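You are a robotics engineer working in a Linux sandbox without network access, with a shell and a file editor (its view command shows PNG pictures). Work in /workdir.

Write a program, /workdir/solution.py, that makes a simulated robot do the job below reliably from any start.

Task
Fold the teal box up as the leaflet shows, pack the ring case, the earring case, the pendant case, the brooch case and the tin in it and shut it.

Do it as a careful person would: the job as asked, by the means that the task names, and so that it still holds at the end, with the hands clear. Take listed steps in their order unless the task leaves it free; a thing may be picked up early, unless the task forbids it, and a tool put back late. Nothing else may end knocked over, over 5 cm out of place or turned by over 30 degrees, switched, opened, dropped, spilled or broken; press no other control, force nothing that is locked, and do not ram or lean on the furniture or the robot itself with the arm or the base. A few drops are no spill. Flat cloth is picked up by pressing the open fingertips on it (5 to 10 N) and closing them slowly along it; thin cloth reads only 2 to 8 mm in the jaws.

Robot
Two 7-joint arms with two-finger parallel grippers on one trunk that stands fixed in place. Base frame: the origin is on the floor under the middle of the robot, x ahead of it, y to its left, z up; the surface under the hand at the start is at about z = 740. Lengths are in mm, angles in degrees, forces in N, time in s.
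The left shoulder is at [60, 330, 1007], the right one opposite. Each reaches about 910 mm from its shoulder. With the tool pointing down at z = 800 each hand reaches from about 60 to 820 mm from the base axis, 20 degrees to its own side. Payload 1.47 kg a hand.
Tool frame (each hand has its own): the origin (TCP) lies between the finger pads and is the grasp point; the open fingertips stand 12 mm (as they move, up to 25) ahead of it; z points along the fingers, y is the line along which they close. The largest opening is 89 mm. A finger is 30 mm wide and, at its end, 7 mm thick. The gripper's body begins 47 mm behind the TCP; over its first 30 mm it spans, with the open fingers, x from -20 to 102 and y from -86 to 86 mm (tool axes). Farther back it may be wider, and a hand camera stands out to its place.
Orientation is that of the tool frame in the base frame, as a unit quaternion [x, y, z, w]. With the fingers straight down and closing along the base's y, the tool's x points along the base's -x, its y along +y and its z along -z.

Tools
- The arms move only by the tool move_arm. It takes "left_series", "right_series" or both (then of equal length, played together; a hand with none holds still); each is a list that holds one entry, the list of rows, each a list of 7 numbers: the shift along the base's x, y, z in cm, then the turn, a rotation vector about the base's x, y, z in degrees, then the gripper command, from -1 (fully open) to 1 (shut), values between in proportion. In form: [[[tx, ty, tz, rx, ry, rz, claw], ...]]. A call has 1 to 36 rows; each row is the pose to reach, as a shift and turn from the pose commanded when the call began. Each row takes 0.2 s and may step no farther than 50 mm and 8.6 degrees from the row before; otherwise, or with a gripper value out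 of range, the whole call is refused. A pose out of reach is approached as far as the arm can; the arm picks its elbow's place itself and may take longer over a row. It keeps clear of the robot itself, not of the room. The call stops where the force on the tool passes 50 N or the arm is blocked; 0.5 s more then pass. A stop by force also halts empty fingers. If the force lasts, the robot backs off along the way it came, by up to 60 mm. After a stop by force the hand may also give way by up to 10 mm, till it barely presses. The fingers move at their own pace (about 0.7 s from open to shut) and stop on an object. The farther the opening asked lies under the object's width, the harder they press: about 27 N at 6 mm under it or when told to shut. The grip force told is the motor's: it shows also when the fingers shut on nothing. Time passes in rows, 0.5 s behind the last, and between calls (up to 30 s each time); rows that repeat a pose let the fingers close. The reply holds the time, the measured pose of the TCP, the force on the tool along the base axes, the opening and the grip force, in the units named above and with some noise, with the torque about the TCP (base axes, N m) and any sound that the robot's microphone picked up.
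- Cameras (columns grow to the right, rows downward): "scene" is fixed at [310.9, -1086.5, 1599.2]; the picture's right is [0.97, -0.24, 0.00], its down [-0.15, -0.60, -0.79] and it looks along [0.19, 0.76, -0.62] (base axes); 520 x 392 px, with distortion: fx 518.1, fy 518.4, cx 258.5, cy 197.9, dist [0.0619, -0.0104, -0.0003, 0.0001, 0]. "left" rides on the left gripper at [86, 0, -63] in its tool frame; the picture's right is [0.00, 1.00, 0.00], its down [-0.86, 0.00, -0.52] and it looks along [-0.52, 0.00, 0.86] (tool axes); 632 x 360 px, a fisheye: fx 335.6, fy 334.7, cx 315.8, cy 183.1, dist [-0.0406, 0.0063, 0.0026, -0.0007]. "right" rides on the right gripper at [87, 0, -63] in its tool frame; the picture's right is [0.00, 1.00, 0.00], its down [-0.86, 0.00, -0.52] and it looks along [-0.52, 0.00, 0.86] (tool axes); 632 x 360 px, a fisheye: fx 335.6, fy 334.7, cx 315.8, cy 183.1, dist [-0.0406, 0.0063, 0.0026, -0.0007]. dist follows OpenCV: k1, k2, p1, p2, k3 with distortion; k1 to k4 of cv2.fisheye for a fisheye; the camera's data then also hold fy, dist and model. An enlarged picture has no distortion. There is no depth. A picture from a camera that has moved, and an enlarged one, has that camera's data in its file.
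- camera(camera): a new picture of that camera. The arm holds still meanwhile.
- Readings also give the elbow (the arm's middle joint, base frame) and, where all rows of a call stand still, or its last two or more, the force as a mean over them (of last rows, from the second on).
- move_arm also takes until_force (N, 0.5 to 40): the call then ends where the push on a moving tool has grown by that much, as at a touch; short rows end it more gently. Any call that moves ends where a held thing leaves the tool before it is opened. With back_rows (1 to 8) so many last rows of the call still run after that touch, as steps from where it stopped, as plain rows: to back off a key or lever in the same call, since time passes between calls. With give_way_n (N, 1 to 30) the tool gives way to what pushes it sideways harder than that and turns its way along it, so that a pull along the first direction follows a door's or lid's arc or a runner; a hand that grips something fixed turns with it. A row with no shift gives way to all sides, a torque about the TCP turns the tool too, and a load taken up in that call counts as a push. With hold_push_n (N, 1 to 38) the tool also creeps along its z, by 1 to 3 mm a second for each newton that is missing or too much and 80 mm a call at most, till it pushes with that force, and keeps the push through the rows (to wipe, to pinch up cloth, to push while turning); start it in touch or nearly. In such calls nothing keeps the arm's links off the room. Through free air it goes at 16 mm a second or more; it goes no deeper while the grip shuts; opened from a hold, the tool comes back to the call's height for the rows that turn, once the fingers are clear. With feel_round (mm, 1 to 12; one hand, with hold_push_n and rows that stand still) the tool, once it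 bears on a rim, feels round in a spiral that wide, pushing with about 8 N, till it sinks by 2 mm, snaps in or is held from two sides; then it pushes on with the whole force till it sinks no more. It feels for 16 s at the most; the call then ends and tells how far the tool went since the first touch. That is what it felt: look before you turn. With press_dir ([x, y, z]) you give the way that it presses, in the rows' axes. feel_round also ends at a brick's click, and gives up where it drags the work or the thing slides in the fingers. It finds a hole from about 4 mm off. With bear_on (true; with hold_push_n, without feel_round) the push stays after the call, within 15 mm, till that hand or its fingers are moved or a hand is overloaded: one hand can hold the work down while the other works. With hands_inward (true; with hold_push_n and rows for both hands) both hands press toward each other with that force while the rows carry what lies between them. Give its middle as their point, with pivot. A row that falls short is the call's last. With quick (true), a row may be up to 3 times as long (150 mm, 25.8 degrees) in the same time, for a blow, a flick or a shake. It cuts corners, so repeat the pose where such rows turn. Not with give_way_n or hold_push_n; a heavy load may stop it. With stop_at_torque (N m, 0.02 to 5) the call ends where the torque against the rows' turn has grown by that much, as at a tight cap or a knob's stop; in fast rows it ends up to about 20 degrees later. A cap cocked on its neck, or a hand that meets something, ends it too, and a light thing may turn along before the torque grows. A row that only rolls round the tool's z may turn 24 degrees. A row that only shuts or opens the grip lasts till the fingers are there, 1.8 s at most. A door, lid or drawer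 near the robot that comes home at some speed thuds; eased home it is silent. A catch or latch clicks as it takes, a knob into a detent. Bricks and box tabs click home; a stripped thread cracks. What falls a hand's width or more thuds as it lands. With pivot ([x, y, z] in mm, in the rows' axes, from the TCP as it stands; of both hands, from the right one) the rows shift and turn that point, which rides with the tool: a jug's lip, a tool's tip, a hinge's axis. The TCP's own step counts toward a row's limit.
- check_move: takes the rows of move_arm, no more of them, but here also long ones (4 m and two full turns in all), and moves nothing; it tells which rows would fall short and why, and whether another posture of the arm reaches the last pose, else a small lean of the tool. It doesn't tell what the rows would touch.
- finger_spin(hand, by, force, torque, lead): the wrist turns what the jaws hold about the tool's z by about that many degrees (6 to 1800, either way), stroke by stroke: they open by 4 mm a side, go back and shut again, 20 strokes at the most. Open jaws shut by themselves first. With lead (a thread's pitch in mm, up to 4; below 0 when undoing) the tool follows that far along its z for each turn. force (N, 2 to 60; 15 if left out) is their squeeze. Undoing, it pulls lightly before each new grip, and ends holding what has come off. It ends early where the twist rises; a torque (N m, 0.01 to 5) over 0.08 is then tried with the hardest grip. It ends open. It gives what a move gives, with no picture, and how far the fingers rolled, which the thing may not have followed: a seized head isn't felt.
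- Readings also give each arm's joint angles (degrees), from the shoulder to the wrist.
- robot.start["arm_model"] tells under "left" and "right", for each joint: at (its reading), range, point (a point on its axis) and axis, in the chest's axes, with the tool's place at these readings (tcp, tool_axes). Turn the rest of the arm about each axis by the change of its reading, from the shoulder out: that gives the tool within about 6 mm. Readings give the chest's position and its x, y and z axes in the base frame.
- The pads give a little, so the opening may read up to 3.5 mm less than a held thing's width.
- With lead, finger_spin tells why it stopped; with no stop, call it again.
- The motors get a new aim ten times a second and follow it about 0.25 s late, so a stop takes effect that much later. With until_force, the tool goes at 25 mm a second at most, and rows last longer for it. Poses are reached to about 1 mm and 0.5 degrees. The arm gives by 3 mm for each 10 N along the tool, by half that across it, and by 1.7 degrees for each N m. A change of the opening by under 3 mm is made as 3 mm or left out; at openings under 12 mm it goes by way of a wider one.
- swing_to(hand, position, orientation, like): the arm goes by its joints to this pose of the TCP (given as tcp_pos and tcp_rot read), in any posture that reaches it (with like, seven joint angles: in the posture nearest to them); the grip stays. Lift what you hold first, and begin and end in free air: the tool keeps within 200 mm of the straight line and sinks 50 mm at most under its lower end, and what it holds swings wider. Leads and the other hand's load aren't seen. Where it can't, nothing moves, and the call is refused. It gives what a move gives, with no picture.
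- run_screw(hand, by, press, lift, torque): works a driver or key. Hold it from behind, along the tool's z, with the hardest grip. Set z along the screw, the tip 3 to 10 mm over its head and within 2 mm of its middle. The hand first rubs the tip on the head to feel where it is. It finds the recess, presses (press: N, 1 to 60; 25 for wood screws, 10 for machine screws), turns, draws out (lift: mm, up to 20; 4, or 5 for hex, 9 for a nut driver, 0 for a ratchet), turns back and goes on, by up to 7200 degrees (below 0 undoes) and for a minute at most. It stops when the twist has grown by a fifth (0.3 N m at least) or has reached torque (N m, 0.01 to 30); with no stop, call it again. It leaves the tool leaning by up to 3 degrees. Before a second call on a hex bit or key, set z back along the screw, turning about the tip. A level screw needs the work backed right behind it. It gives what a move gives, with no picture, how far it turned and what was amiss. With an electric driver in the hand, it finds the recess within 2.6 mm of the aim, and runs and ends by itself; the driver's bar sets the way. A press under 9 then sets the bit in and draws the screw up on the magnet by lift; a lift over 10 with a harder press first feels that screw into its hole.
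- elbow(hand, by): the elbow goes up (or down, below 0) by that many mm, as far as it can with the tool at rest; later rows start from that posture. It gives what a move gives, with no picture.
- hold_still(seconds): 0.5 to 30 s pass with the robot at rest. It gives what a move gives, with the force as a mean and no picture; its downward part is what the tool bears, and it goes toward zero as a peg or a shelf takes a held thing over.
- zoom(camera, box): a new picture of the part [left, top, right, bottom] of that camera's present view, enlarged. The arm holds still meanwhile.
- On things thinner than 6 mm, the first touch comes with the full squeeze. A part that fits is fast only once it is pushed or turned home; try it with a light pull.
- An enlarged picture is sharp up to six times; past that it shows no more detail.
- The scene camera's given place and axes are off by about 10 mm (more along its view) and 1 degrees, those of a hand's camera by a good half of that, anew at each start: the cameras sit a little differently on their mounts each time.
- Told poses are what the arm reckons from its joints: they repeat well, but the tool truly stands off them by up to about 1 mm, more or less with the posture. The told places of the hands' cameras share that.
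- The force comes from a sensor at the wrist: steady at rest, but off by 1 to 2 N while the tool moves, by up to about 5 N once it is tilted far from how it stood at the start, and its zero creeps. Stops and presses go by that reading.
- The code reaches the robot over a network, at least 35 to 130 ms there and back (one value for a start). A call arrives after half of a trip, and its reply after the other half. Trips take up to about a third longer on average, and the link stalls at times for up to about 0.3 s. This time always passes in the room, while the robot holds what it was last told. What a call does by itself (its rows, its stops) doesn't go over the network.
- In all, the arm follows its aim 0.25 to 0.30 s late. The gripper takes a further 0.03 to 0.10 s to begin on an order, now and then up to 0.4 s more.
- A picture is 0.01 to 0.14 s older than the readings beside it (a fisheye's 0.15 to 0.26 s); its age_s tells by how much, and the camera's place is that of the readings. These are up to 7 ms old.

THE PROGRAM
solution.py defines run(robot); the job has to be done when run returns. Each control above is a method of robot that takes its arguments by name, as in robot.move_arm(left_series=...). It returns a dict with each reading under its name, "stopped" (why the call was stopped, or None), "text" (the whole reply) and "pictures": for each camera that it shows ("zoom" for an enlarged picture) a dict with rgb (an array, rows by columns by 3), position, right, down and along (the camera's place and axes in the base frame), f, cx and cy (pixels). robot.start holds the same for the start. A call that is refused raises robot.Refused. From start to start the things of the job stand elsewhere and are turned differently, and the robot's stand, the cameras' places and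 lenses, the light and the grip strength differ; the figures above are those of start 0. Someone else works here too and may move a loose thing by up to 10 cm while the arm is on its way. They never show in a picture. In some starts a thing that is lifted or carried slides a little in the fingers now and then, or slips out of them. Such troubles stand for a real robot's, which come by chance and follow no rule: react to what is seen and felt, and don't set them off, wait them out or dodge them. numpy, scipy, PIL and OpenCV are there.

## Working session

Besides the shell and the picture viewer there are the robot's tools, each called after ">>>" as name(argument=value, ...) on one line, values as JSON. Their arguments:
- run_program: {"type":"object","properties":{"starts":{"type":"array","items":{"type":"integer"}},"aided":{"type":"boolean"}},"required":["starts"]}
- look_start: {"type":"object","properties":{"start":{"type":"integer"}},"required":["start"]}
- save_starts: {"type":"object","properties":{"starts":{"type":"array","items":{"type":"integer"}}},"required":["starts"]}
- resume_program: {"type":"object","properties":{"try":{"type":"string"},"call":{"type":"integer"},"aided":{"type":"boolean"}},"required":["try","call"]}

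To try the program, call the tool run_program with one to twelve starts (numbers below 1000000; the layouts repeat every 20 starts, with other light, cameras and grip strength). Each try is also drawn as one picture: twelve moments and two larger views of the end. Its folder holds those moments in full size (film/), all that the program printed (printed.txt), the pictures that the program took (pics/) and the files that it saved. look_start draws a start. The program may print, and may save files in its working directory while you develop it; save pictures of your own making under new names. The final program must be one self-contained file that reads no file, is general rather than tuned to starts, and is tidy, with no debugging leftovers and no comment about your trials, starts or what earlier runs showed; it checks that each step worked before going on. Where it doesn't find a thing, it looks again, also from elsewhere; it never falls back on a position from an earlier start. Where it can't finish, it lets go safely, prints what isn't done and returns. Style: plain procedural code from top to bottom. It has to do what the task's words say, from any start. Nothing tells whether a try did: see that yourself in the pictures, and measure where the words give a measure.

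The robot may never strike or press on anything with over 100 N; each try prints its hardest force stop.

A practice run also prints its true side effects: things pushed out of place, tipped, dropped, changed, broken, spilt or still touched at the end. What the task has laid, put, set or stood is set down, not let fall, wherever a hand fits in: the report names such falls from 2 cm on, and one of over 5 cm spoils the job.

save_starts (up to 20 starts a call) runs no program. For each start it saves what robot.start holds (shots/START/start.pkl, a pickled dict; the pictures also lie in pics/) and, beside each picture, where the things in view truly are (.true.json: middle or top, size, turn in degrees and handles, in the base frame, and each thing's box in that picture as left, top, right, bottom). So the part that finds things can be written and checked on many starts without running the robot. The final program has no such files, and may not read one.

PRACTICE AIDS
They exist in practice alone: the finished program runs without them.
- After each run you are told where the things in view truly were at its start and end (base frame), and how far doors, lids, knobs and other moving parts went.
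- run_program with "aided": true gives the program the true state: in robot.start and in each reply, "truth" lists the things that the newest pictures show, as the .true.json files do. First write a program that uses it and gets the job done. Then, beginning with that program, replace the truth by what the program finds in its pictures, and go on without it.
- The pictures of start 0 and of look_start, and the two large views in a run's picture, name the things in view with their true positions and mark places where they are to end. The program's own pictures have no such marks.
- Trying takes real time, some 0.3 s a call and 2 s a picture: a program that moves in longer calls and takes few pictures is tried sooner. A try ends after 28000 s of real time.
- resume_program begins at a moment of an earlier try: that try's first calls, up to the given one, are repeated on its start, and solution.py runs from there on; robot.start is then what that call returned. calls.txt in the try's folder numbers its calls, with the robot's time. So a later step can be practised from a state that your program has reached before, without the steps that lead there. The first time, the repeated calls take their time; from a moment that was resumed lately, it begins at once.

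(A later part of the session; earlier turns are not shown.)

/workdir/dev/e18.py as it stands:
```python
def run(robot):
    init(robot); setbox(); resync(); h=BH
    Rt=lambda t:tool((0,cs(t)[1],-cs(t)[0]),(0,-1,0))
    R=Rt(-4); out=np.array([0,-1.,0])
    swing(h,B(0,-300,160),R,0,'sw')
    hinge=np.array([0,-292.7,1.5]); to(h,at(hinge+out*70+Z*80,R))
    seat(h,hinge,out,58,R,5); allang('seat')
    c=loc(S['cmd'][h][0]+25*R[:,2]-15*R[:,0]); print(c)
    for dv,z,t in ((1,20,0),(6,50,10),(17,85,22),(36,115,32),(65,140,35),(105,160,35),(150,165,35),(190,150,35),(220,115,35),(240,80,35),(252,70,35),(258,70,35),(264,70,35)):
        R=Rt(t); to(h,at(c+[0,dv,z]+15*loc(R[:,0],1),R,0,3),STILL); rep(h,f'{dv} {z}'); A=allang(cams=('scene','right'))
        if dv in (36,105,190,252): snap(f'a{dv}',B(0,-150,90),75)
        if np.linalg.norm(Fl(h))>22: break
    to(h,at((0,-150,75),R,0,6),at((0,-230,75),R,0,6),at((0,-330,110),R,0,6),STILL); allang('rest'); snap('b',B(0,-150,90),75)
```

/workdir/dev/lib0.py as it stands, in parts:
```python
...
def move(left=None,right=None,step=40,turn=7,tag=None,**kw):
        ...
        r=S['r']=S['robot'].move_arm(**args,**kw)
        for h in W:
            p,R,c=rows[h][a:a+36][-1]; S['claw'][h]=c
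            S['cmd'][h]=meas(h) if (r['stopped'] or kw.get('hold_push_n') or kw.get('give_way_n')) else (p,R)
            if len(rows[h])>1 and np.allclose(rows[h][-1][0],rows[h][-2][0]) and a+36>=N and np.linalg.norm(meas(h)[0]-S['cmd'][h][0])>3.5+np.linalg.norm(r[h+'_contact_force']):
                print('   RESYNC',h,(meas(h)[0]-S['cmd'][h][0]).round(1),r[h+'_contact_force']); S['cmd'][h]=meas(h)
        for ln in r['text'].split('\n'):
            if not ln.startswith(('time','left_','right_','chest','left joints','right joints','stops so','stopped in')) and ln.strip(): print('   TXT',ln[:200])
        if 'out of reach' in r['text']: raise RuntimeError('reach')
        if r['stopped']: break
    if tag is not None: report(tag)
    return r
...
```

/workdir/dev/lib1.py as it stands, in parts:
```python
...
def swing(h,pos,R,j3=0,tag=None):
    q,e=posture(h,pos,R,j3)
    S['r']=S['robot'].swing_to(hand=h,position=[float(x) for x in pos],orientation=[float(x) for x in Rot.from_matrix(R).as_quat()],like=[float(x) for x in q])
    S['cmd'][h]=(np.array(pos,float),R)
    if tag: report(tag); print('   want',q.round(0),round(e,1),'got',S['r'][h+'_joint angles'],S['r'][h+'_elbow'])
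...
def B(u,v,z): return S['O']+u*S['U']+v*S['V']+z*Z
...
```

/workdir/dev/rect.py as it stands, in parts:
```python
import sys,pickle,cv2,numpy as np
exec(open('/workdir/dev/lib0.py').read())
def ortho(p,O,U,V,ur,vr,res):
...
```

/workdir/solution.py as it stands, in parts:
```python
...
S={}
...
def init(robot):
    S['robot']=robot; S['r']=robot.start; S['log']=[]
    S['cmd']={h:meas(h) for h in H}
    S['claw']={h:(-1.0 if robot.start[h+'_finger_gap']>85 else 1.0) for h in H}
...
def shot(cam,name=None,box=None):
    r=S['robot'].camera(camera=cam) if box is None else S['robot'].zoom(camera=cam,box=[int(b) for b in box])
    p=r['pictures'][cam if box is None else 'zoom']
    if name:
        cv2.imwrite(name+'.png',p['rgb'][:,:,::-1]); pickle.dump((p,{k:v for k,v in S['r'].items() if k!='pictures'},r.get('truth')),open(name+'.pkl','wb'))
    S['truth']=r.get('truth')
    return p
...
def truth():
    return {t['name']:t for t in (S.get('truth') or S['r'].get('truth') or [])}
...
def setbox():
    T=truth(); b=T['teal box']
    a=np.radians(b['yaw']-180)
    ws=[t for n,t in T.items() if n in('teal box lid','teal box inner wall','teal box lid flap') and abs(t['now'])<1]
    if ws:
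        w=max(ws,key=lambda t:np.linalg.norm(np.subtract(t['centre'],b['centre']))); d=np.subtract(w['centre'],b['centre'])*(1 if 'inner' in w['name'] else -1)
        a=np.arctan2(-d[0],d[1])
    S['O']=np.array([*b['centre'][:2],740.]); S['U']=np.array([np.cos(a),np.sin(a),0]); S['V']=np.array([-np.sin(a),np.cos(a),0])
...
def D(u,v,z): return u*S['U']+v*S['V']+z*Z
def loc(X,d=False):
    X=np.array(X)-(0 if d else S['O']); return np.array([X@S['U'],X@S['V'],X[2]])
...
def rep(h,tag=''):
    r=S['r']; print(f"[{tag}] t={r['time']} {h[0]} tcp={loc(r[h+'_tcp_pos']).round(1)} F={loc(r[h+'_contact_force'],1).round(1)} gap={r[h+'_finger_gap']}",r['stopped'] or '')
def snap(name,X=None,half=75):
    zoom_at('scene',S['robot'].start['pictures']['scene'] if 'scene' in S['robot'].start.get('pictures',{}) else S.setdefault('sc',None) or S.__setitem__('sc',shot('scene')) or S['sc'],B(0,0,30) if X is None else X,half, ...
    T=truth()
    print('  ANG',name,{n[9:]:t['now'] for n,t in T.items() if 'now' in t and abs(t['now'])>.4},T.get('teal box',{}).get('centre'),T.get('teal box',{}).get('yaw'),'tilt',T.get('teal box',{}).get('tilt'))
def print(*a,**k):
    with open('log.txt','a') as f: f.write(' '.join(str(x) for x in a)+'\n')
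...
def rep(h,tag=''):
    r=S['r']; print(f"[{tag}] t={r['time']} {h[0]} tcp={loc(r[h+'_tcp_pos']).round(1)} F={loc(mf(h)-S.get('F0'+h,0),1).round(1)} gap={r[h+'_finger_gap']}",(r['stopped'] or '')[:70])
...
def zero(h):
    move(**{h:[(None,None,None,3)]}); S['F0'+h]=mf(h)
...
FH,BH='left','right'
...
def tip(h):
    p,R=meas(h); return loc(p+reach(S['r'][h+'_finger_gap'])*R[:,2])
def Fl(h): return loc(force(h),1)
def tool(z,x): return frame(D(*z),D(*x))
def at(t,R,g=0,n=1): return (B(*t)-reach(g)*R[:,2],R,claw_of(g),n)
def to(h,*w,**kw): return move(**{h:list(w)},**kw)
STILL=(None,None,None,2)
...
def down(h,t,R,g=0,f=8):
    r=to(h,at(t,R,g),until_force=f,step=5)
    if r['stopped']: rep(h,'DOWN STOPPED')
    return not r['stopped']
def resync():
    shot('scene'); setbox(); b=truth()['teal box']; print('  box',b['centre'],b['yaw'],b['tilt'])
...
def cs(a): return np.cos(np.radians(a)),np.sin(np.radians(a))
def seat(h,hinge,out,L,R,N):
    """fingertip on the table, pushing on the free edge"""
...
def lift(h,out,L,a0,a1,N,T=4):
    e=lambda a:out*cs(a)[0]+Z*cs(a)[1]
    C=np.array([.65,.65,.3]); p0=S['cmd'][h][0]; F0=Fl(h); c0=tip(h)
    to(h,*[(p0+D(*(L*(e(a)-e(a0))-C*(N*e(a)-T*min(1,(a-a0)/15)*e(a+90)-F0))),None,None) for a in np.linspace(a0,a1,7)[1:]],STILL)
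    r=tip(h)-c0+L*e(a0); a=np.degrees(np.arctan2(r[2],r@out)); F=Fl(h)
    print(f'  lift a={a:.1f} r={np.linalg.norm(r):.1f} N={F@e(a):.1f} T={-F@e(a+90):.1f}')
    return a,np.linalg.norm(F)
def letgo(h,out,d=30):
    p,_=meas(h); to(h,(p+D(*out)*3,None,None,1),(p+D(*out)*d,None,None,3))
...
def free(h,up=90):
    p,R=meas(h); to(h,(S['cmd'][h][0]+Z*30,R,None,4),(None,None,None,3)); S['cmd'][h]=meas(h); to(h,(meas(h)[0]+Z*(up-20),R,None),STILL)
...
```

View /workdir/v/m.png

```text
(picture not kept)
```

```bash
cd /workdir; python3 - <<'E'
s=open('dev/lib0.py').read()
if 'raise RuntimeError' not in s:
    s=s.replace("        if r['stopped']: break\n    if tag","        if 'out of reach' in r['text']: raise RuntimeError('reach')\n        if r['stopped']: break\n    if tag")
open('dev/lib0.py','w').write(s)
s=open('dev/e18.py').read()
if 'swing' not in s:
    s=s.replace("    hinge=np.array([0,-292.7,1.5]);","    swing(h,B(0,-300,160),R,0,'sw')\n    hinge=np.array([0,-292.7,1.5]);")
open('dev/e18.py','w').write(s)
E
grep -n "raise" dev/lib0.py; cat dev/lib0.py dev/lib1.py dev/lib2.py dev/lib3.py dev/e18.py > solution.py
```

```text
51:        if 'out of reach' in r['text']: raise RuntimeError('reach')
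```

>>> resume_program(try="022_start0", call=398, aided=true)

```text
start 0: the program ran to its end; ended at 474 s after 65 calls; force stops 0; side effects: order box is still touched; picture: runs/025_start0/film.png
truly, at the start (base frame, mm): teal box middle [536.0, 15.0, 741.0], turned 177.0 degrees; ring case middle [496.0, 320.0, 756.0], turned 15.0 degrees; teal box inside top [536.0, 14.0, 743.0], turned 177.0 degrees; earring case middle [749.0, 296.0, 753.0], turned 25.0 degrees; pendant case middle [498.0, 411.0, 753.0], turned 91.0 degrees; brooch case middle [573.0, -449.0, 754.0], turned -118.0 degrees; tin middle [664.0, -342.0, 752.0], turned 113.0 degrees; teal box inner wall middle [544.0, 190.0, 741.0], turned to -0.0 degrees (shut 90.0, open 0.0); teal box wall top middle [542.0, 158.0, 741.0], turned to -0.0 degrees (shut 90.0, open 0.0); teal box right front ear middle [410.0, 129.0, 741.0], turned to -0.0 degrees (shut 90.0, open 0.0); teal box front wall middle [541.0, 126.0, 741.0], turned to -0.0 degrees (shut 90.0, open 0.0); teal box right lid wing middle [407.0, -199.0, 741.0], turned to 0.0 degrees (shut 90.0, open 0.0); teal box right back ear middle [401.0, -86.0, 741.0], turned to 0.0 degrees (shut 90.0, open 0.0); teal box lid middle [526.0, -201.0, 741.0], turned to 0.0 degrees (shut 90.0, open 0.0); teal box back wall middle [531.0, -95.0, 741.0], turned to -0.0 degrees (shut 90.0, open 0.0); teal box left front ear middle [671.0, 117.0, 741.0], turned to -0.0 degrees (shut 90.0, open 0.0)
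truly, at the end (base frame, mm): teal box middle [527.0, 23.0, 741.0], turned -177.0 degrees; teal box inside top [527.0, 21.0, 743.0], turned -177.0 degrees; earring case middle [749.0, 296.0, 753.0], turned 25.0 degrees; brooch case middle [573.0, -449.0, 754.0], turned -118.0 degrees; tin middle [664.0, -342.0, 752.0], turned 113.0 degrees; teal box inner wall middle [523.0, 97.0, 771.0], turned to 91.3 degrees (shut 90.0, open 0.0); teal box front wall middle [523.0, 104.0, 771.0], turned to 89.5 degrees (shut 90.0, open 0.0); teal box wall top middle [523.0, 101.0, 800.0], turned to 88.0 degrees (shut 90.0, open 0.0); teal box lid flap middle [542.0, -274.0, 805.0], turned to 50.7 degrees (shut 90.0, open 0.0); teal box right side middle [425.0, 18.0, 771.0], turned to 89.2 degrees (shut 90.0, open 0.0); teal box left side middle [629.0, 28.0, 771.0], turned to 89.1 degrees (shut 90.0, open 0.0); teal box right back ear middle [458.0, -65.0, 771.0], turned to 77.7 degrees (shut 90.0, open 0.0); teal box left back ear middle [604.0, -58.0, 771.0], turned to 77.9 degrees (shut 90.0, open 0.0); teal box back wall middle [532.0, -88.0, 741.0], turned to -0.0 degrees (shut 90.0, open 0.0); teal box lid middle [537.0, -191.0, 762.0], turned to 15.4 degrees (shut 90.0, open 0.0); teal box right lid wing middle [418.0, -200.0, 763.0], turned to 0.1 degrees (shut 90.0, open 0.0)
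truly, parts that move: teal box inner wall turns from 90 (shut) to 0 (open) degrees: -0 at the start, -0 to 91.3 on the way, 91.3 at the end; teal box wall top turns from 90 (shut) to 0 (open) degrees: -0 at the start, -0 to 88 on the way, 88 at the end; teal box right front ear turns from 90 (shut) to 0 (open) degrees: -0 at the start, -0 to 89.6 on the way, 89.6 at the end; teal box front wall turns from 90 (shut) to 0 (open) degrees: -0 at the start, -0 to 89.5 on the way, 89.5 at the end; teal box right lid wing turns from 90 (shut) to 0 (open) degrees: 0 at the start, 0 to 0.1 on the way, 0.1 at the end; teal box right back ear turns from 90 (shut) to 0 (open) degrees: 0 at the start, 0 to 77.7 on the way, 77.7 at the end; teal box lid turns from 90 (shut) to 0 (open) degrees: 0 at the start, 0 to 53.5 on the way, 15.4 at the end; teal box back wall turns from 90 (shut) to 0 (open) degrees: -0 at the start, -0 to 7.8 on the way, -0 at the end
```

```bash
cd /workdir; dev/L | sed 's/fw=90 iw=91 //' | grep -v ANG | head -40
```

```text
  box [526.0, 21.0, 741.0] -177.0 0
[sw] t=430.6 stop=None | l p=[526.3, 26.9, 769.7] F=[-2.1, -5.2, 33.0] gap=0.0 | r p=[540.7, -278.5, 899.9] F=[0.4, 0.0, -0.2] gap=0.0
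   want [  8.   7.   0. 120.  -5.  53.  98.] 0.0 got [6.2, 7.3, 1.4, 119.8, -5.0, 53.4, 97.7] [147.9, -319.1, 1291.1]
[seat] t=444.7 r tcp=[   0.1 -355.3   25.1] F=[ 0.9 -5.1  1.8] gap=0.0 
   A seat lbe=78 lfe=90 ls=89 rbe=78 rfe=90 rs=89 wt=88 [0. 0.] -177.0 0
[   0.         -339.42022385   -1.83872354]
[1 20] t=446.6 r tcp=[  -0.  -356.1   41.7] F=[ 0.7 -4.7  0.1] gap=0.0 
   A  bw=2 lbe=78 ls=89 l=2 rbe=78 rs=89 wt=88 [0. 0.] -177.0 0
[6 50] t=448.4 r tcp=[  -0.4 -355.6   69.6] F=[-1.  -5.9  0.7] gap=0.0 
   A  bw=5 lbe=78 ls=89 l=7 rbe=78 rs=89 wt=88 [0. 1.] -177.0 0
[17 85] t=450.2 r tcp=[  -0.1 -349.   100.9] F=[-1.  -6.5  2. ] gap=0.0 
   A  bw=8 lbe=78 ls=89 l=13 lf=4 rbe=78 rs=89 wt=88 [1. 1.] -177.0 0
[36 115] t=452.0 r tcp=[   0.4 -332.4  127.8] F=[-1.2 -6.2  3.5] gap=0.0 
   A  bw=2 lbe=78 ls=89 l=30 lf=6 rbe=78 rs=89 wt=88 [1. 1.] -177.0 0
[65 140] t=454.0 r tcp=[   1.1 -307.6  154.5] F=[ -4.3 -10.7  10.1] gap=0.0 
   A  lbe=78 ls=89 l=43 lf=10 rbe=78 rs=89 wt=88 [1. 1.] -177.0 0
[105 160] t=455.8 r tcp=[   0.9 -261.4  171.7] F=[ 1.  -2.5  2.9] gap=0.0 
   A  lbe=78 ls=89 l=46 lf=56 rbe=78 rs=89 wt=88 [1. 2.] -177.0 0
[150 165] t=457.6 r tcp=[  -0.3 -216.2  174.7] F=[ 1.  -1.4  2.5] gap=0.0 
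   A  bw=1 lbe=78 ls=89 l=53 lf=82 rbe=78 rs=89 wt=88 [1. 2.] -177.0 0
[190 150] t=459.5 r tcp=[  -0.3 -175.1  159.1] F=[-0.1  0.   0.8] gap=0.0 
   A  lbe=78 lfe=90 ls=89 l=19 lf=58 rbe=78 rfe=90 rs=89 wt=88 [1. 2.] -177.0 0
[220 115] t=461.4 r tcp=[  -0.2 -145.4  124.7] F=[-0.2  0.2  0.4] gap=0.0 
   A  lbe=78 lfe=90 ls=89 rbe=78 rfe=90 rs=89 wt=88 [1. 2.] -177.0 0
[240 80] t=463.1 r tcp=[   0.3 -125.1   89.7] F=[-0.2  0.1  0.6] gap=0.0 
   A  lbe=78 lfe=90 ls=89 rbe=78 rfe=90 rs=89 wt=88 [1. 2.] -177.0 0
[252 70] t=464.9 r tcp=[  -0.2 -113.4   79.4] F=[-0.3  0.2  0.6] gap=0.0 
   A  lbe=78 lfe=90 ls=89 rbe=78 rfe=90 rs=89 wt=88 [1. 2.] -177.0 0
[258 70] t=466.8 r tcp=[   0.2 -107.3   79.5] F=[-0.3  0.2  0.5] gap=0.0 
   A  lbe=78 lfe=90 ls=89 l=19 rbe=78 rfe=90 rs=89 wt=88 [1. 2.] -177.0 0
[264 70] t=468.6 r tcp=[  -0.2 -101.3   79.3] F=[-0.4  0.2  0.6] gap=0.0 
   A  lbe=78 lfe=90 ls=89 l=19 rbe=78 rfe=90 rs=89 wt=88 [1. 2.] -177.0 0
   A rest lbe=78 lfe=90 ls=89 l=15 lf=51 rbe=78 rfe=90 rs=89 wt=88 [1. 2.] -177.0 0
```

```bash
cd /workdir; cat > dev/lib4.py <<'E'
def Rt(t): return tool((0,cs(t)[1],-cs(t)[0]),(0,-1,0))
def A2(tag=''):
    T={}
    for c in ('scene','right','left'): shot(c); T.update(truth())
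    g=lambda n:T.get('teal box '+n,{}).get('now',np.nan); b=T.get('teal box')
    print(f"    {tag} b={g('back wall'):.0f} l={g('lid'):.0f} f={g('lid flap'):.0f} wl={g('left lid wing'):.0f} wr={g('right lid wing'):.0f} ears={g('left back ear'):.0f},{g('right back ear'):.0f}",*((loc(b['centre']).round(0),b['yaw'],b['tilt']) if b else ()))
def lidset(h):
    R=Rt(-4); out=np.array([0,-1.,0])
    hinge=np.array([0,-292.7,1.5]); to(h,at(hinge+out*70+Z*80,R))
    seat(h,hinge,out,58,R,5); p0=S['cmd'][h][0]
    W=[(p0+D(0,dv,z),None,None,2) for dv,z in ((1,20),(6,50),(17,85),(34,112),(48,128))]
    to(h,*W,STILL); rep(h,'set'); A2()
    to(h,*W[-2:0:-1],(p0+D(0,-15,35),None,None,3),STILL); A2('rest')
def raise_back(h):
    R=Rt(30); pol=lambda r,a:(0,-81.5-r*cs(a)[0]-13,r*cs(a)[1]-7)
    to(h,at((0,-375,35),R)); down(h,(0,-375,14),R); to(h,at((0,-335,14),R),STILL); rep(h,'under'); A2()
    for r,a,t in ((232,12,30),(228,25,35),(222,40,35),(210,55,35),(180,68,35),(130,78,35),(85,84,35),(76,88,35),(76,93,35),(76,97,35)):
        R=Rt(t); to(h,at(pol(r,a),R,0,4),STILL); rep(h,f'{r} {a}'); A2()
        if np.linalg.norm(Fl(h))>18: break
    to(h,at(pol(80,75),R,0,4),at(pol(130,65),R,0,4),at(pol(200,52),R,0,4),at(pol(290,45),R,0,4),STILL); A2('rest')
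def fold(h,hinge,out,L,R,half,amax,N=14,name=''):
    to(h,at(hinge+out*(L+half+5)+Z*100,R),at(hinge+out*(L+half+5)+Z*60,R))
    seat(h,hinge,out,L+half-7,R,N); lift(h,out,L,0,38,N); letgo(h,out,22); A2('first')
    seat(h,hinge,out,L+half-7,R,7); lift(h,out,L,12,60,7)
    r=L-9
    def P(a):
        c,s=cs(a); return hinge+out*((L if a<90 else r)*c+1.5*s+half)+Z*(L*s-9 if a<90 else r*s-1.5*c)
    to(h,*[at(P(a),R) for a in np.arange(68,amax-8,7.5)],at(P(amax-5),R),STILL)
    for a in np.arange(amax,amax+25,4):
        d=tip(h)-hinge-out*half; m=np.degrees(np.arctan2(d[2],d@out))%360-2; print(f'  over {m:.0f}',Fl(h).round(1)); A2()
        if m>amax-2 or np.linalg.norm(Fl(h))>25: break
        to(h,at(P(a),R),STILL)
    to(h,*[at(P(b),R) for b in np.arange(a-10,85,-9)],at(P(90)+Z*3+out*15,R),at(P(90)+out*30+Z*8,R),at(P(90)+out*30+Z*60,R),step=15); A2('rest')
E
cat > dev/e19.py <<'E'
def run(robot):
    init(robot); setbox(); resync(); h=BH
    swing(h,B(0,-300,160),Rt(-4),0)
    lidset(h); raise_back(h); snap('a',B(0,-150,90),75)
    R=Rt(-4); pol=lambda r,a:(30,-81.5-r*cs(a)[0]+15,r*cs(a)[1]+3)
    to(h,at((30,-290,280),Rt(10)),at((30,-150,260),R),at(pol(190,72),R))
    to(h,*[at(pol(190,a),R) for a in (60,50,40,30,20,10)],STILL,step=20); rep(h,'back'); A2()
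    zero(h); down(h,(30,-258,2),R,f=8); A2('flat'); rep(h)
    snap('b',B(0,-150,90),75)
E
cat dev/lib[0-4].py dev/e19.py > solution.py
```

```text
(no output)
```

>>> resume_program(try="022_start0", call=398, aided=true)

```text
start 0: the program ran to its end; ended at 492 s after 84 calls; force stops 0; side effects: order box is still touched; order box lid is still touched; picture: runs/026_start0/film.png
truly, at the start (base frame, mm): teal box middle [536.0, 15.0, 741.0], turned 177.0 degrees; ring case middle [496.0, 320.0, 756.0], turned 15.0 degrees; teal box inside top [536.0, 14.0, 743.0], turned 177.0 degrees; earring case middle [749.0, 296.0, 753.0], turned 25.0 degrees; pendant case middle [498.0, 411.0, 753.0], turned 91.0 degrees; brooch case middle [573.0, -449.0, 754.0], turned -118.0 degrees; tin middle [664.0, -342.0, 752.0], turned 113.0 degrees; teal box inner wall middle [544.0, 190.0, 741.0], turned to -0.0 degrees (shut 90.0, open 0.0); teal box wall top middle [542.0, 158.0, 741.0], turned to -0.0 degrees (shut 90.0, open 0.0); teal box right front ear middle [410.0, 129.0, 741.0], turned to -0.0 degrees (shut 90.0, open 0.0); teal box front wall middle [541.0, 126.0, 741.0], turned to -0.0 degrees (shut 90.0, open 0.0); teal box right lid wing middle [407.0, -199.0, 741.0], turned to 0.0 degrees (shut 90.0, open 0.0); teal box right back ear middle [401.0, -86.0, 741.0], turned to 0.0 degrees (shut 90.0, open 0.0); teal box lid middle [526.0, -201.0, 741.0], turned to 0.0 degrees (shut 90.0, open 0.0); teal box back wall middle [531.0, -95.0, 741.0], turned to -0.0 degrees (shut 90.0, open 0.0); teal box left front ear middle [671.0, 117.0, 741.0], turned to -0.0 degrees (shut 90.0, open 0.0)
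truly, at the end (base frame, mm): teal box middle [527.0, 22.0, 741.0], turned -177.0 degrees; teal box inside top [527.0, 20.0, 743.0], turned -177.0 degrees; earring case middle [749.0, 296.0, 753.0], turned 25.0 degrees; brooch case middle [573.0, -449.0, 754.0], turned -118.0 degrees; tin middle [664.0, -342.0, 752.0], turned 113.0 degrees; teal box lid middle [537.0, -194.0, 741.0], turned to 0.0 degrees (shut 90.0, open 0.0); teal box inner wall middle [523.0, 97.0, 771.0], turned to 91.3 degrees (shut 90.0, open 0.0); teal box lid flap middle [542.0, -295.0, 742.0], turned to 0.1 degrees (shut 90.0, open 0.0); teal box front wall middle [523.0, 104.0, 771.0], turned to 89.5 degrees (shut 90.0, open 0.0); teal box wall top middle [523.0, 101.0, 800.0], turned to 88.0 degrees (shut 90.0, open 0.0); teal box left lid wing middle [657.0, -192.0, 741.0], turned to 0.0 degrees (shut 90.0, open 0.0); teal box right side middle [425.0, 17.0, 771.0], turned to 89.2 degrees (shut 90.0, open 0.0); teal box right front ear middle [451.0, 97.0, 771.0], turned to 89.6 degrees (shut 90.0, open 0.0); teal box left side middle [629.0, 27.0, 771.0], turned to 89.1 degrees (shut 90.0, open 0.0); teal box right back ear middle [458.0, -66.0, 771.0], turned to 77.7 degrees (shut 90.0, open 0.0); teal box left back ear middle [604.0, -59.0, 771.0], turned to 77.9 degrees (shut 90.0, open 0.0)
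truly, parts that move: teal box inner wall turns from 90 (shut) to 0 (open) degrees: -0 at the start, -0 to 91.3 on the way, 91.3 at the end; teal box wall top turns from 90 (shut) to 0 (open) degrees: -0 at the start, -0 to 88 on the way, 88 at the end; teal box right front ear turns from 90 (shut) to 0 (open) degrees: -0 at the start, -0 to 89.6 on the way, 89.6 at the end; teal box front wall turns from 90 (shut) to 0 (open) degrees: -0 at the start, -0 to 89.5 on the way, 89.5 at the end; teal box right lid wing turns from 90 (shut) to 0 (open) degrees: 0 at the start, 0 to 0.1 on the way, 0.1 at the end; teal box right back ear turns from 90 (shut) to 0 (open) degrees: 0 at the start, 0 to 77.7 on the way, 77.7 at the end; teal box lid turns from 90 (shut) to 0 (open) degrees: 0 at the start, 0 to 124.5 on the way, 0 at the end; teal box back wall turns from 90 (shut) to 0 (open) degrees: -0 at the start, -0 to 14.7 on the way, 0 at the end
```

```bash
cd /workdir; dev/L | grep -v ANG | head -50
```

```text
  box [526.0, 21.0, 741.0] -177.0 0
[seat] t=444.7 r tcp=[   0.1 -355.3   25.1] F=[ 0.9 -5.1  1.8] gap=0.0 
[set] t=447.8 r tcp=[  -0.5 -308.9  154.4] F=[-1.9 -8.   5.4] gap=0.0 
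     b=-0 l=38 f=6 wl=nan wr=nan ears=78,78 [0. 0. 1.] -177.0 0
    rest b=-0 l=13 f=1 wl=0 wr=nan ears=78,78 [1. 1. 1.] -177.0 0
[under] t=455.7 r tcp=[  -0.4 -347.    35.2] F=[-0.2  0.3  0.5] gap=0.0 
     b=0 l=14 f=1 wl=nan wr=nan ears=78,78 [1. 1. 1.] -177.0 0
[232 12] t=457.8 r tcp=[  -0.2 -333.4   62.3] F=[-0.5 -0.8  0.5] gap=0.0 
     b=2 l=20 f=1 wl=0 wr=nan ears=78,78 [1. 1. 1.] -177.0 0
[228 25] t=459.9 r tcp=[  -0.1 -314.7  109.5] F=[-0.2 -0.4  0.4] gap=0.0 
     b=7 l=27 f=1 wl=0 wr=0 ears=78,78 [1. 1. 1.] -177.0 0
[222 40] t=462.0 r tcp=[  -0.4 -278.8  155.6] F=[-0.4 -0.1 -0.1] gap=0.0 
     b=14 l=36 f=2 wl=nan wr=nan ears=78,78 [1. 1. 1.] -177.0 0
[210 55] t=464.1 r tcp=[   0.1 -228.5  184.8] F=[-0.6 -0.5 -0.2] gap=0.0 
     b=15 l=53 f=3 wl=0 wr=nan ears=78,78 [1. 1. 1.] -177.0 0
[180 68] t=466.1 r tcp=[   0.3 -175.5  179.8] F=[-0.1 -0.5  0.6] gap=0.0 
     b=11 l=75 f=2 wl=0 wr=nan ears=78,78 [1. 1. 1.] -177.0 0
[130 78] t=468.2 r tcp=[  -0.5 -135.7  140.6] F=[-0.5 -0.3  1. ] gap=0.0 
     b=6 l=98 f=1 wl=nan wr=nan ears=78,78 [1. 1. 1.] -177.0 0
[85 84] t=470.3 r tcp=[  -0.7 -117.3   97.3] F=[ 0.  -0.6  1.4] gap=0.0 
     b=5 l=116 f=1 wl=nan wr=0 ears=78,78 [1. 1. 1.] -177.0 0
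[76 88] t=472.4 r tcp=[   0.1 -110.7   89.2] F=[-0.4 -0.8  1.6] gap=0.0 
     b=4 l=124 f=-1 wl=0 wr=0 ears=78,78 [1. 1. 1.] -177.0 0
[76 93] t=474.4 r tcp=[   0.5 -107.7   89.1] F=[-2.  -5.8  2.4] gap=0.0 
     b=5 l=124 f=-7 wl=0 wr=0 ears=78,78 [1. 1. 1.] -177.0 0
[76 97] t=476.5 r tcp=[   0.9 -105.2   89.1] F=[-3.3 -9.8  4. ] gap=0.0 
     b=6 l=124 f=-13 wl=0 wr=0 ears=78,78 [1. 1. 1.] -177.0 0
    rest b=0 l=66 f=-1 wl=nan wr=0 ears=78,78 [1. 1. 1.] -177.0 0
[back] t=487.8 r tcp=[  30.  -251.7   60.3] F=[0.2 0.1 0.2] gap=0.0 
     b=nan l=15 f=-1 wl=0 wr=nan ears=78,78 [1. 1. 1.] -177.0 0
    flat b=nan l=0 f=0 wl=0 wr=nan ears=nan,78 [1. 1. 1.] -177.0 0
[] t=491.3 r tcp=[  30.4 -255.5   27.6] F=[-1.1  0.9  3.4] gap=0.0 
```

```bash
cd /workdir
tail -1 runs/026*/calls.txt; cat >> dev/lib4.py <<'E'
def lid_up(h):
    R=Rt(30); pol=lambda r,a:(0,-81.5-r*cs(a)[0]-13,r*cs(a)[1]-7)
    to(h,at((0,-375,120),R),at((0,-375,35),R)); down(h,(0,-375,14),R)
    to(h,at((0,-335,14),R),at((0,-315,45),R),at((0,-280,85),R),at((0,-235,100),R),at((0,-190,70),Rt(20)),at((0,-175,30),Rt(-4)),STILL,step=20); rep(h,'lid up'); A2()
def back_up(h):
    R=Rt(-4); out=np.array([0,-1.,0]); hinge=np.array([0,-81.5,1.5]); L=60
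    seat(h,hinge,out,L+8,R,11); A2('seat'); lift(h,out,L,4,40,11); A2('first'); letgo(h,out,22); A2('rest')
    seat(h,hinge,out,L+8,R,7); lift(h,out,L,14,60,8); A2('second')
    P=lambda a:hinge+out*(L*cs(a)[0]+1.5+15)+Z*(L*cs(a)[1]-12)
    for a in (68,76,84,90,95,100,105):
        to(h,at(P(a),R,0,2),STILL); rep(h,a); A2()
        if np.linalg.norm(Fl(h))>16: break
    to(h,*[at(P(b),R) for b in np.arange(a-8,30,-8)],at(P(35)+out*30,R),STILL); A2('rest')
E
cat > dev/e20.py <<'E'
def run(robot):
    init(robot); setbox(); resync(); h=BH
    free(h); A2('free')
    lid_up(h); back_up(h); snap('a',B(0,-150,90),75)
E
cat dev/lib[0-4].py dev/e20.py > solution.py
```

```text
482 491.7 s zoom
```

>>> resume_program(try="026_start0", call=482, aided=true)

```text
start 0: the program ran to its end; ended at 567 s after 94 calls; force stops 1, the hardest at 88 N; side effects: order box lid is still touched; picture: runs/027_start0/film.png
truly, at the start (base frame, mm): teal box middle [536.0, 15.0, 741.0], turned 177.0 degrees; ring case middle [496.0, 320.0, 756.0], turned 15.0 degrees; teal box inside top [536.0, 14.0, 743.0], turned 177.0 degrees; earring case middle [749.0, 296.0, 753.0], turned 25.0 degrees; pendant case middle [498.0, 411.0, 753.0], turned 91.0 degrees; brooch case middle [573.0, -449.0, 754.0], turned -118.0 degrees; tin middle [664.0, -342.0, 752.0], turned 113.0 degrees; teal box inner wall middle [544.0, 190.0, 741.0], turned to -0.0 degrees (shut 90.0, open 0.0); teal box wall top middle [542.0, 158.0, 741.0], turned to -0.0 degrees (shut 90.0, open 0.0); teal box right front ear middle [410.0, 129.0, 741.0], turned to -0.0 degrees (shut 90.0, open 0.0); teal box front wall middle [541.0, 126.0, 741.0], turned to -0.0 degrees (shut 90.0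, open 0.0); teal box right lid wing middle [407.0, -199.0, 741.0], turned to 0.0 degrees (shut 90.0, open 0.0); teal box right back ear middle [401.0, -86.0, 741.0], turned to 0.0 degrees (shut 90.0, open 0.0); teal box lid middle [526.0, -201.0, 741.0], turned to 0.0 degrees (shut 90.0, open 0.0); teal box back wall middle [531.0, -95.0, 741.0], turned to -0.0 degrees (shut 90.0, open 0.0); teal box left front ear middle [671.0, 117.0, 741.0], turned to -0.0 degrees (shut 90.0, open 0.0)
truly, at the end (base frame, mm): teal box middle [531.0, 216.0, 742.0], turned 180.0 degrees; earring case middle [749.0, 296.0, 753.0], turned 25.0 degrees; brooch case middle [573.0, -449.0, 754.0], turned -118.0 degrees; tin middle [664.0, -342.0, 752.0], turned 113.0 degrees; teal box lid middle [529.0, -1.0, 741.0], turned to 1.0 degrees (shut 90.0, open 0.0); teal box lid flap middle [528.0, -94.0, 759.0], turned to 45.1 degrees (shut 90.0, open 0.0); teal box back wall middle [530.0, 105.0, 742.0], turned to -1.3 degrees (shut 90.0, open 0.0); teal box right back ear middle [457.0, 131.0, 772.0], turned to 76.4 degrees (shut 90.0, open 0.0); teal box left back ear middle [604.0, 130.0, 772.0], turned to 76.9 degrees (shut 90.0, open 0.0); teal box right lid wing middle [410.0, -3.0, 742.0], turned to 0.1 degrees (shut 90.0, open 0.0); teal box left lid wing middle [649.0, -5.0, 742.0], turned to 0.0 degrees (shut 90.0, open 0.0); teal box right side middle [429.0, 217.0, 771.0], turned to 89.1 degrees (shut 90.0, open 0.0); teal box left side middle [633.0, 215.0, 771.0], turned to 89.1 degrees (shut 90.0, open 0.0); teal box inner wall middle [532.0, 290.0, 771.0], turned to 91.3 degrees (shut 90.0, open 0.0); leaflet middle [883.0, -121.0, 873.0], turned -85.0 degrees; filigree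 ring middle [500.0, -525.0, 745.0], turned -3.0 degrees
truly, parts that move: teal box inner wall turns from 90 (shut) to 0 (open) degrees: -0 at the start, -0 to 91.3 on the way, 91.3 at the end; teal box wall top turns from 90 (shut) to 0 (open) degrees: -0 at the start, -0 to 88 on the way, 87.9 at the end; teal box right front ear turns from 90 (shut) to 0 (open) degrees: -0 at the start, -0 to 89.6 on the way, 89.6 at the end; teal box front wall turns from 90 (shut) to 0 (open) degrees: -0 at the start, -0 to 89.5 on the way, 89.5 at the end; teal box right lid wing turns from 90 (shut) to 0 (open) degrees: 0 at the start, 0 to 0.1 on the way, 0.1 at the end; teal box right back ear turns from 90 (shut) to 0 (open) degrees: 0 at the start, 0 to 77.7 on the way, 76.4 at the end; teal box lid turns from 90 (shut) to 0 (open) degrees: 0 at the start, 0 to 124.5 on the way, 1 at the end; teal box back wall turns from 90 (shut) to 0 (open) degrees: -0 at the start, -1.6 to 13.6 on the way, -1.3 at the end
```

```bash
cd /workdir; dev/L | grep -v ANG | head -50
```

```text
  box [527.0, 22.0, 741.0] -177.0 0
    free b=-0 l=nan f=0 wl=nan wr=nan ears=78,78 [0. 0. 1.] -177.0 0
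[lid up] t=502.6 r tcp=[  10.2 -231.6  123.7] F=[-0.8 -1.8  3.1] gap=0.0 stopped in row 14 (right hand): the force on the tool passed its limit
     b=-0 l=57 f=2 wl=nan wr=nan ears=78,78 [ 3. 13.  1.] -176.0 0
[seat] t=525.1 r tcp=[   1.2 -116.5   25.5] F=[ 0.2 -8.   2.9] gap=0.0 
    seat b=-1 l=8 f=91 wl=0 wr=0 ears=77,76 [  9. 191.   2.] -179.0 0
  lift a=31.3 r=60.8 N=10.2 T=12.2
    first b=-1 l=18 f=82 wl=0 wr=0 ears=77,76 [ 10. 193.   2.] -179.0 0
    rest b=-1 l=7 f=71 wl=0 wr=0 ears=77,76 [ 10. 191.   2.] -179.0 0
[seat] t=549.3 r tcp=[   1.3 -126.6   25.2] F=[-0.3 -2.5  1.5] gap=0.0 
  lift a=50.7 r=60.9 N=7.5 T=13.0
    second b=-1 l=13 f=85 wl=0 wr=0 ears=77,76 [ 13. 197.   2.] -180.0 0
[68] t=553.2 r tcp=[   0.5 -118.6   68.1] F=[-0.3 -1.7 -0.8] gap=0.0 
     b=-1 l=5 f=82 wl=0 wr=0 ears=77,76 [ 13. 193.   2.] 180.0 0
[76] t=554.9 r tcp=[   0.6 -111.3   70.7] F=[ 0.3 -2.9 -0.8] gap=0.0 
     b=-1 l=6 f=89 wl=0 wr=0 ears=77,76 [ 13. 193.   2.] 180.0 0
[84] t=556.6 r tcp=[   1.1 -103.8   72. ] F=[ 0.6 -4.  -0.5] gap=0.0 
     b=-1 l=7 f=101 wl=0 wr=0 ears=77,76 [ 13. 193.   2.] 180.0 0
[90] t=558.3 r tcp=[  0.6 -97.3  72.3] F=[-0.  -4.  -0.6] gap=0.0 
     b=-1 l=6 f=112 wl=0 wr=0 ears=77,76 [ 13. 193.   2.] 180.0 0
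[95] t=560.0 r tcp=[  0.4 -90.2  72.4] F=[-0.3 -2.8 -0.5] gap=0.0 
     b=-1 l=3 f=118 wl=0 wr=0 ears=77,76 [ 13. 193.   2.] 180.0 0
[100] t=561.7 r tcp=[  1.  -85.4  71.2] F=[-0.4 -2.5 -0.3] gap=0.0 
     b=-1 l=1 f=114 wl=0 wr=0 ears=77,76 [ 13. 194.   2.] 180.0 0
[105] t=563.4 r tcp=[  0.6 -79.7  70.9] F=[ 0.  -1.2  1.6] gap=0.0 
     b=-1 l=1 f=117 wl=0 wr=0 ears=77,76 [ 13. 194.   2.] 180.0 0
    rest b=-1 l=1 f=45 wl=0 wr=0 ears=77,76 [ 13. 194.   2.] 180.0 0
```

View /workdir/runs/027_start0/film.png

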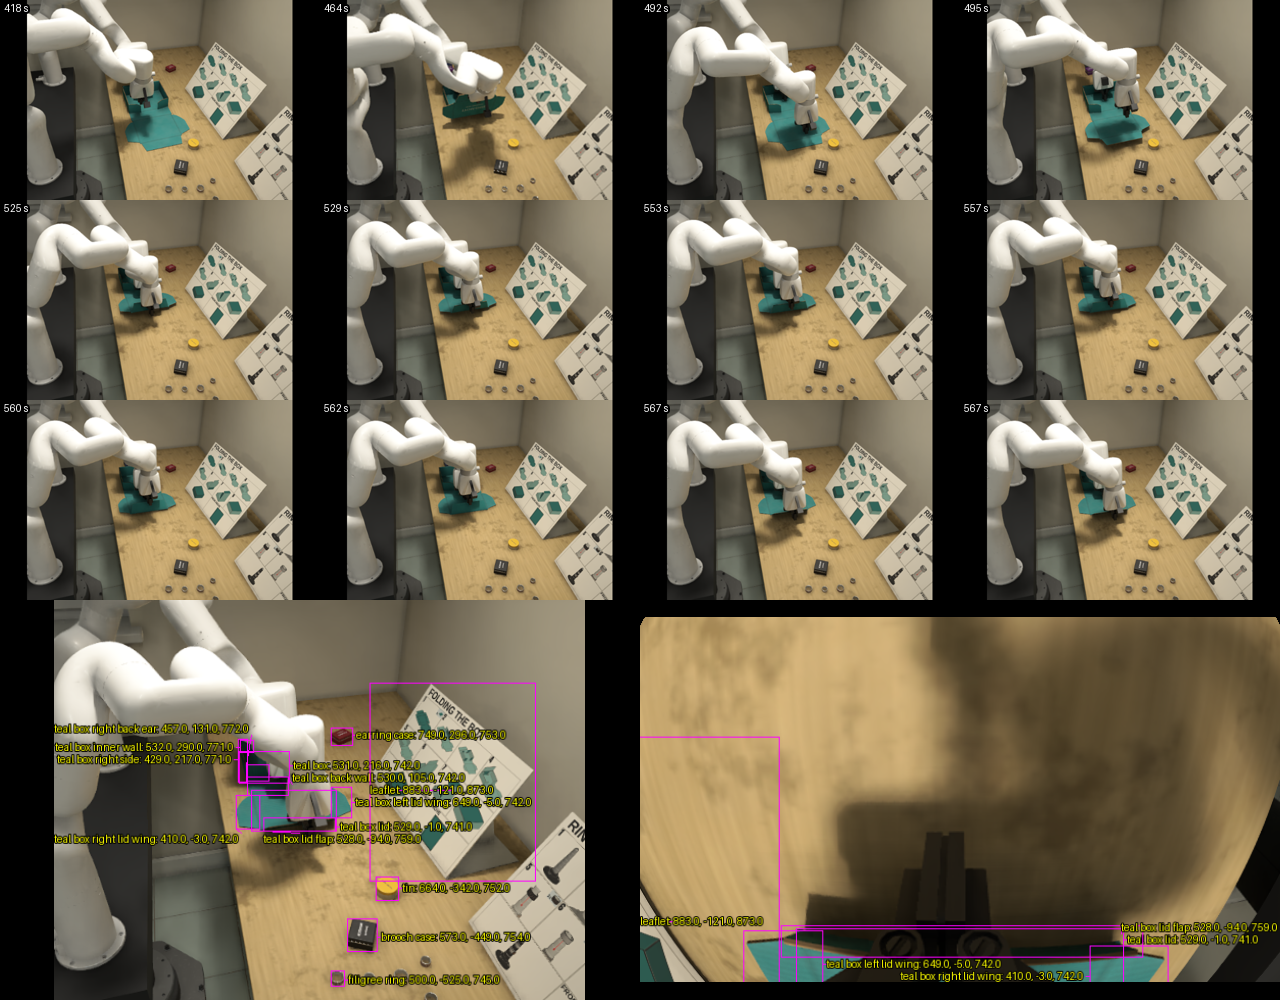

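```bash
cd /workdir; sed -n '483,500p' runs/027*/calls.txt | tr '\n' ';'; cat runs/027*/printed.txt | head; ls runs/027*/pics | head -30 | tr '\n' ' '; ls runs/027*/pics | wc -l
```

```text
483 491.8 s camera;484 493.8 s move_arm;485 495.2 s move_arm;486 495.3 s camera;487 495.4 s camera;488 495.5 s camera;489 497.7 s move_arm;490 499.4 s move_arm;491 502.6 s move_arm;492 502.7 s camera;493 502.8 s camera;494 502.9 s camera;495 505.5 s move_arm;496 506.7 s move_arm;497 508.0 s move_arm;498 509.2 s move_arm;499 510.4 s move_arm;500 511.6 s move_arm;539_zoom.json 539_zoom.png 540_scene.json 540_scene.png 543_scene.json 543_scene.png 544_right.json 544_right.png 545_left.json 545_left.png 549_scene.json 549_scene.png 550_right.json 550_right.png 551_left.json 551_left.png 569_scene.json 569_scene.png 570_right.json 570_right.png 571_left.json 571_left.png 573_scene.json 573_scene.png 574_right.json 574_right.png 575_left.json 575_left.png 577_scene.json 577_scene.png 92
```

```bash
cd /workdir
python3 - <<'E'
s=open('dev/lib0.py').read()
s=s.replace("if 'out of reach' in r['text']: raise RuntimeError('reach')","if 'out of reach' in r['text'] or 'passed its limit' in (r['stopped'] or ''): raise RuntimeError(r['text'][:200])")
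open('dev/lib0.py','w').write(s)
s=open('dev/lib4.py').read()
a=s.index("    to(h,at((0,-335,14),R),at((0,-315,45)"); b=s.index("def back_up")
s=s[:a]+"""    arc=lambda a:at((0,-139.6-175*cs(a)[0]-13,175*cs(a)[1]),R)
    r=to(h,at((0,-335,14),R),*[arc(a) for a in np.arange(15,101,12)],step=25,until_force=10); rep(h,'arc'); A2()
    r=to(h,at((0,-150,50),R),at((0,-175,30),Rt(-4)),step=20,until_force=10); rep(h,'lid up'); A2()
    assert not r['stopped']
"""+s[b:]
open('dev/lib4.py','w').write(s)
E
cat dev/lib[0-4].py dev/e20.py > solution.py
```

```text
(no output)
```

>>> resume_program(try="026_start0", call=482, aided=true)

```text
start 0: the program ran to its end; ended at 561 s after 72 calls; force stops 0; side effects: order box is still touched; order box lid is still touched; picture: runs/028_start0/film.png
truly, at the start (base frame, mm): teal box middle [536.0, 15.0, 741.0], turned 177.0 degrees; ring case middle [496.0, 320.0, 756.0], turned 15.0 degrees; teal box inside top [536.0, 14.0, 743.0], turned 177.0 degrees; earring case middle [749.0, 296.0, 753.0], turned 25.0 degrees; pendant case middle [498.0, 411.0, 753.0], turned 91.0 degrees; brooch case middle [573.0, -449.0, 754.0], turned -118.0 degrees; tin middle [664.0, -342.0, 752.0], turned 113.0 degrees; teal box inner wall middle [544.0, 190.0, 741.0], turned to -0.0 degrees (shut 90.0, open 0.0); teal box wall top middle [542.0, 158.0, 741.0], turned to -0.0 degrees (shut 90.0, open 0.0); teal box right front ear middle [410.0, 129.0, 741.0], turned to -0.0 degrees (shut 90.0, open 0.0); teal box front wall middle [541.0, 126.0, 741.0], turned to -0.0 degrees (shut 90.0, open 0.0); teal box right lid wing middle [407.0, -199.0, 741.0], turned to 0.0 degrees (shut 90.0, open 0.0); teal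 box right back ear middle [401.0, -86.0, 741.0], turned to 0.0 degrees (shut 90.0, open 0.0); teal box lid middle [526.0, -201.0, 741.0], turned to 0.0 degrees (shut 90.0, open 0.0); teal box back wall middle [531.0, -95.0, 741.0], turned to -0.0 degrees (shut 90.0, open 0.0); teal box left front ear middle [671.0, 117.0, 741.0], turned to -0.0 degrees (shut 90.0, open 0.0)
truly, at the end (base frame, mm): teal box middle [528.0, 35.0, 741.0], turned -178.0 degrees; earring case middle [749.0, 296.0, 753.0], turned 25.0 degrees; brooch case middle [573.0, -449.0, 754.0], turned -118.0 degrees; tin middle [664.0, -342.0, 752.0], turned 113.0 degrees; teal box inner wall middle [525.0, 110.0, 773.0], turned to 105.6 degrees (shut 90.0, open 0.0); teal box front wall middle [525.0, 117.0, 771.0], turned to 89.8 degrees (shut 90.0, open 0.0); teal box wall top middle [525.0, 114.0, 801.0], turned to 73.4 degrees (shut 90.0, open 0.0); teal box lid middle [533.0, -92.0, 849.0], turned to 60.3 degrees (shut 90.0, open 0.0); teal box back wall middle [532.0, -71.0, 757.0], turned to 32.4 degrees (shut 90.0, open 0.0); teal box right side middle [426.0, 32.0, 771.0], turned to 88.3 degrees (shut 90.0, open 0.0); teal box left side middle [631.0, 39.0, 771.0], turned to 88.3 degrees (shut 90.0, open 0.0); teal box right front ear middle [452.0, 111.0, 771.0], turned to 89.9 degrees (shut 90.0, open 0.0); teal box right back ear middle [458.0, -49.0, 771.0], turned to 82.9 degrees (shut 90.0, open 0.0); teal box left back ear middle [604.0, -44.0, 771.0], turned to 82.9 degrees (shut 90.0, open 0.0); teal box left lid wing middle [652.0, -87.0, 853.0], turned to 0.0 degrees (shut 90.0, open 0.0); teal box right lid wing middle [414.0, -96.0, 853.0], turned to 0.1 degrees (shut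 90.0, open 0.0)
truly, parts that move: teal box inner wall turns from 90 (shut) to 0 (open) degrees: -0 at the start, -0 to 105.6 on the way, 105.6 at the end; teal box wall top turns from 90 (shut) to 0 (open) degrees: -0 at the start, -0 to 88 on the way, 73.4 at the end; teal box right front ear turns from 90 (shut) to 0 (open) degrees: -0 at the start, -0 to 90.1 on the way, 89.9 at the end; teal box front wall turns from 90 (shut) to 0 (open) degrees: -0 at the start, -0 to 89.8 on the way, 89.8 at the end; teal box right lid wing turns from 90 (shut) to 0 (open) degrees: 0 at the start, 0 to 0.1 on the way, 0.1 at the end; teal box right back ear turns from 90 (shut) to 0 (open) degrees: 0 at the start, 0 to 88.3 on the way, 82.9 at the end; teal box lid turns from 90 (shut) to 0 (open) degrees: 0 at the start, 0 to 113.1 on the way, 60.3 at the end; teal box back wall turns from 90 (shut) to 0 (open) degrees: -0 at the start, -0 to 74.4 on the way, 32.4 at the end
```

```bash
cd /workdir; dev/L | grep -v ANG | head -50
```

```text
  box [527.0, 22.0, 741.0] -177.0 0
    free b=-0 l=nan f=0 wl=nan wr=nan ears=78,78 [0. 0. 1.] -177.0 0
[arc] t=513.2 r tcp=[  -0.  -137.7  194.2] F=[-0.  -0.4  0.2] gap=0.0 
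     b=7 l=92 f=0 wl=nan wr=nan ears=78,78 [0. 0. 1.] -177.0 0
[lid up] t=520.2 r tcp=[  -0.2 -173.8   54.1] F=[ 0.6 -0.6  0.4] gap=0.0 
     b=4 l=98 f=nan wl=0 wr=nan ears=78,78 [0. 0. 1.] -177.0 0
[seat] t=530.1 r tcp=[   0.2 -152.9   25.2] F=[ -3.6 -10.    5. ] gap=0.0 
    seat b=7 l=110 f=nan wl=0 wr=nan ears=78,78 [0. 1. 1.] -177.0 0
  lift a=41.6 r=56.1 N=4.2 T=3.3
    first b=15 l=113 f=nan wl=nan wr=nan ears=78,78 [0. 5. 1.] -178.0 0
    rest b=8 l=99 f=nan wl=nan wr=0 ears=78,78 [0. 5. 1.] -178.0 0
[seat] t=548.1 r tcp=[   0.5 -148.5   25.2] F=[-1.3 -6.6  3.8] gap=0.0 
  lift a=45.2 r=61.7 N=10.3 T=18.7
    second b=28 l=89 f=nan wl=nan wr=nan ears=80,80 [ 2. 13.  1.] -178.0 0
[68] t=552.0 r tcp=[  -0.7 -122.1   68.9] F=[-3.2 -6.3  2.8] gap=0.0 
     b=46 l=70 f=nan wl=nan wr=nan ears=85,85 [ 2. 13.  1.] -178.0 0
[76] t=553.7 r tcp=[   0.5 -114.2   74.1] F=[-1.8 -6.6  5.3] gap=0.0 
     b=56 l=68 f=nan wl=nan wr=nan ears=86,86 [ 2. 13.  1.] -178.0 0
[84] t=555.4 r tcp=[   0.5 -105.9   78.6] F=[-3.9 -7.6 10.4] gap=0.0 
     b=66 l=56 f=nan wl=nan wr=nan ears=88,88 [ 2. 13.  1.] -178.0 0
[90] t=557.0 r tcp=[  0.9 -98.2  81.3] F=[-5.8 -7.2 14.9] gap=0.0 
     b=74 l=46 f=nan wl=nan wr=nan ears=88,88 [ 2. 13.  1.] -178.0 0
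    rest b=32 l=60 f=nan wl=0 wr=nan ears=83,83 [ 2. 13.  1.] -178.0 0
```

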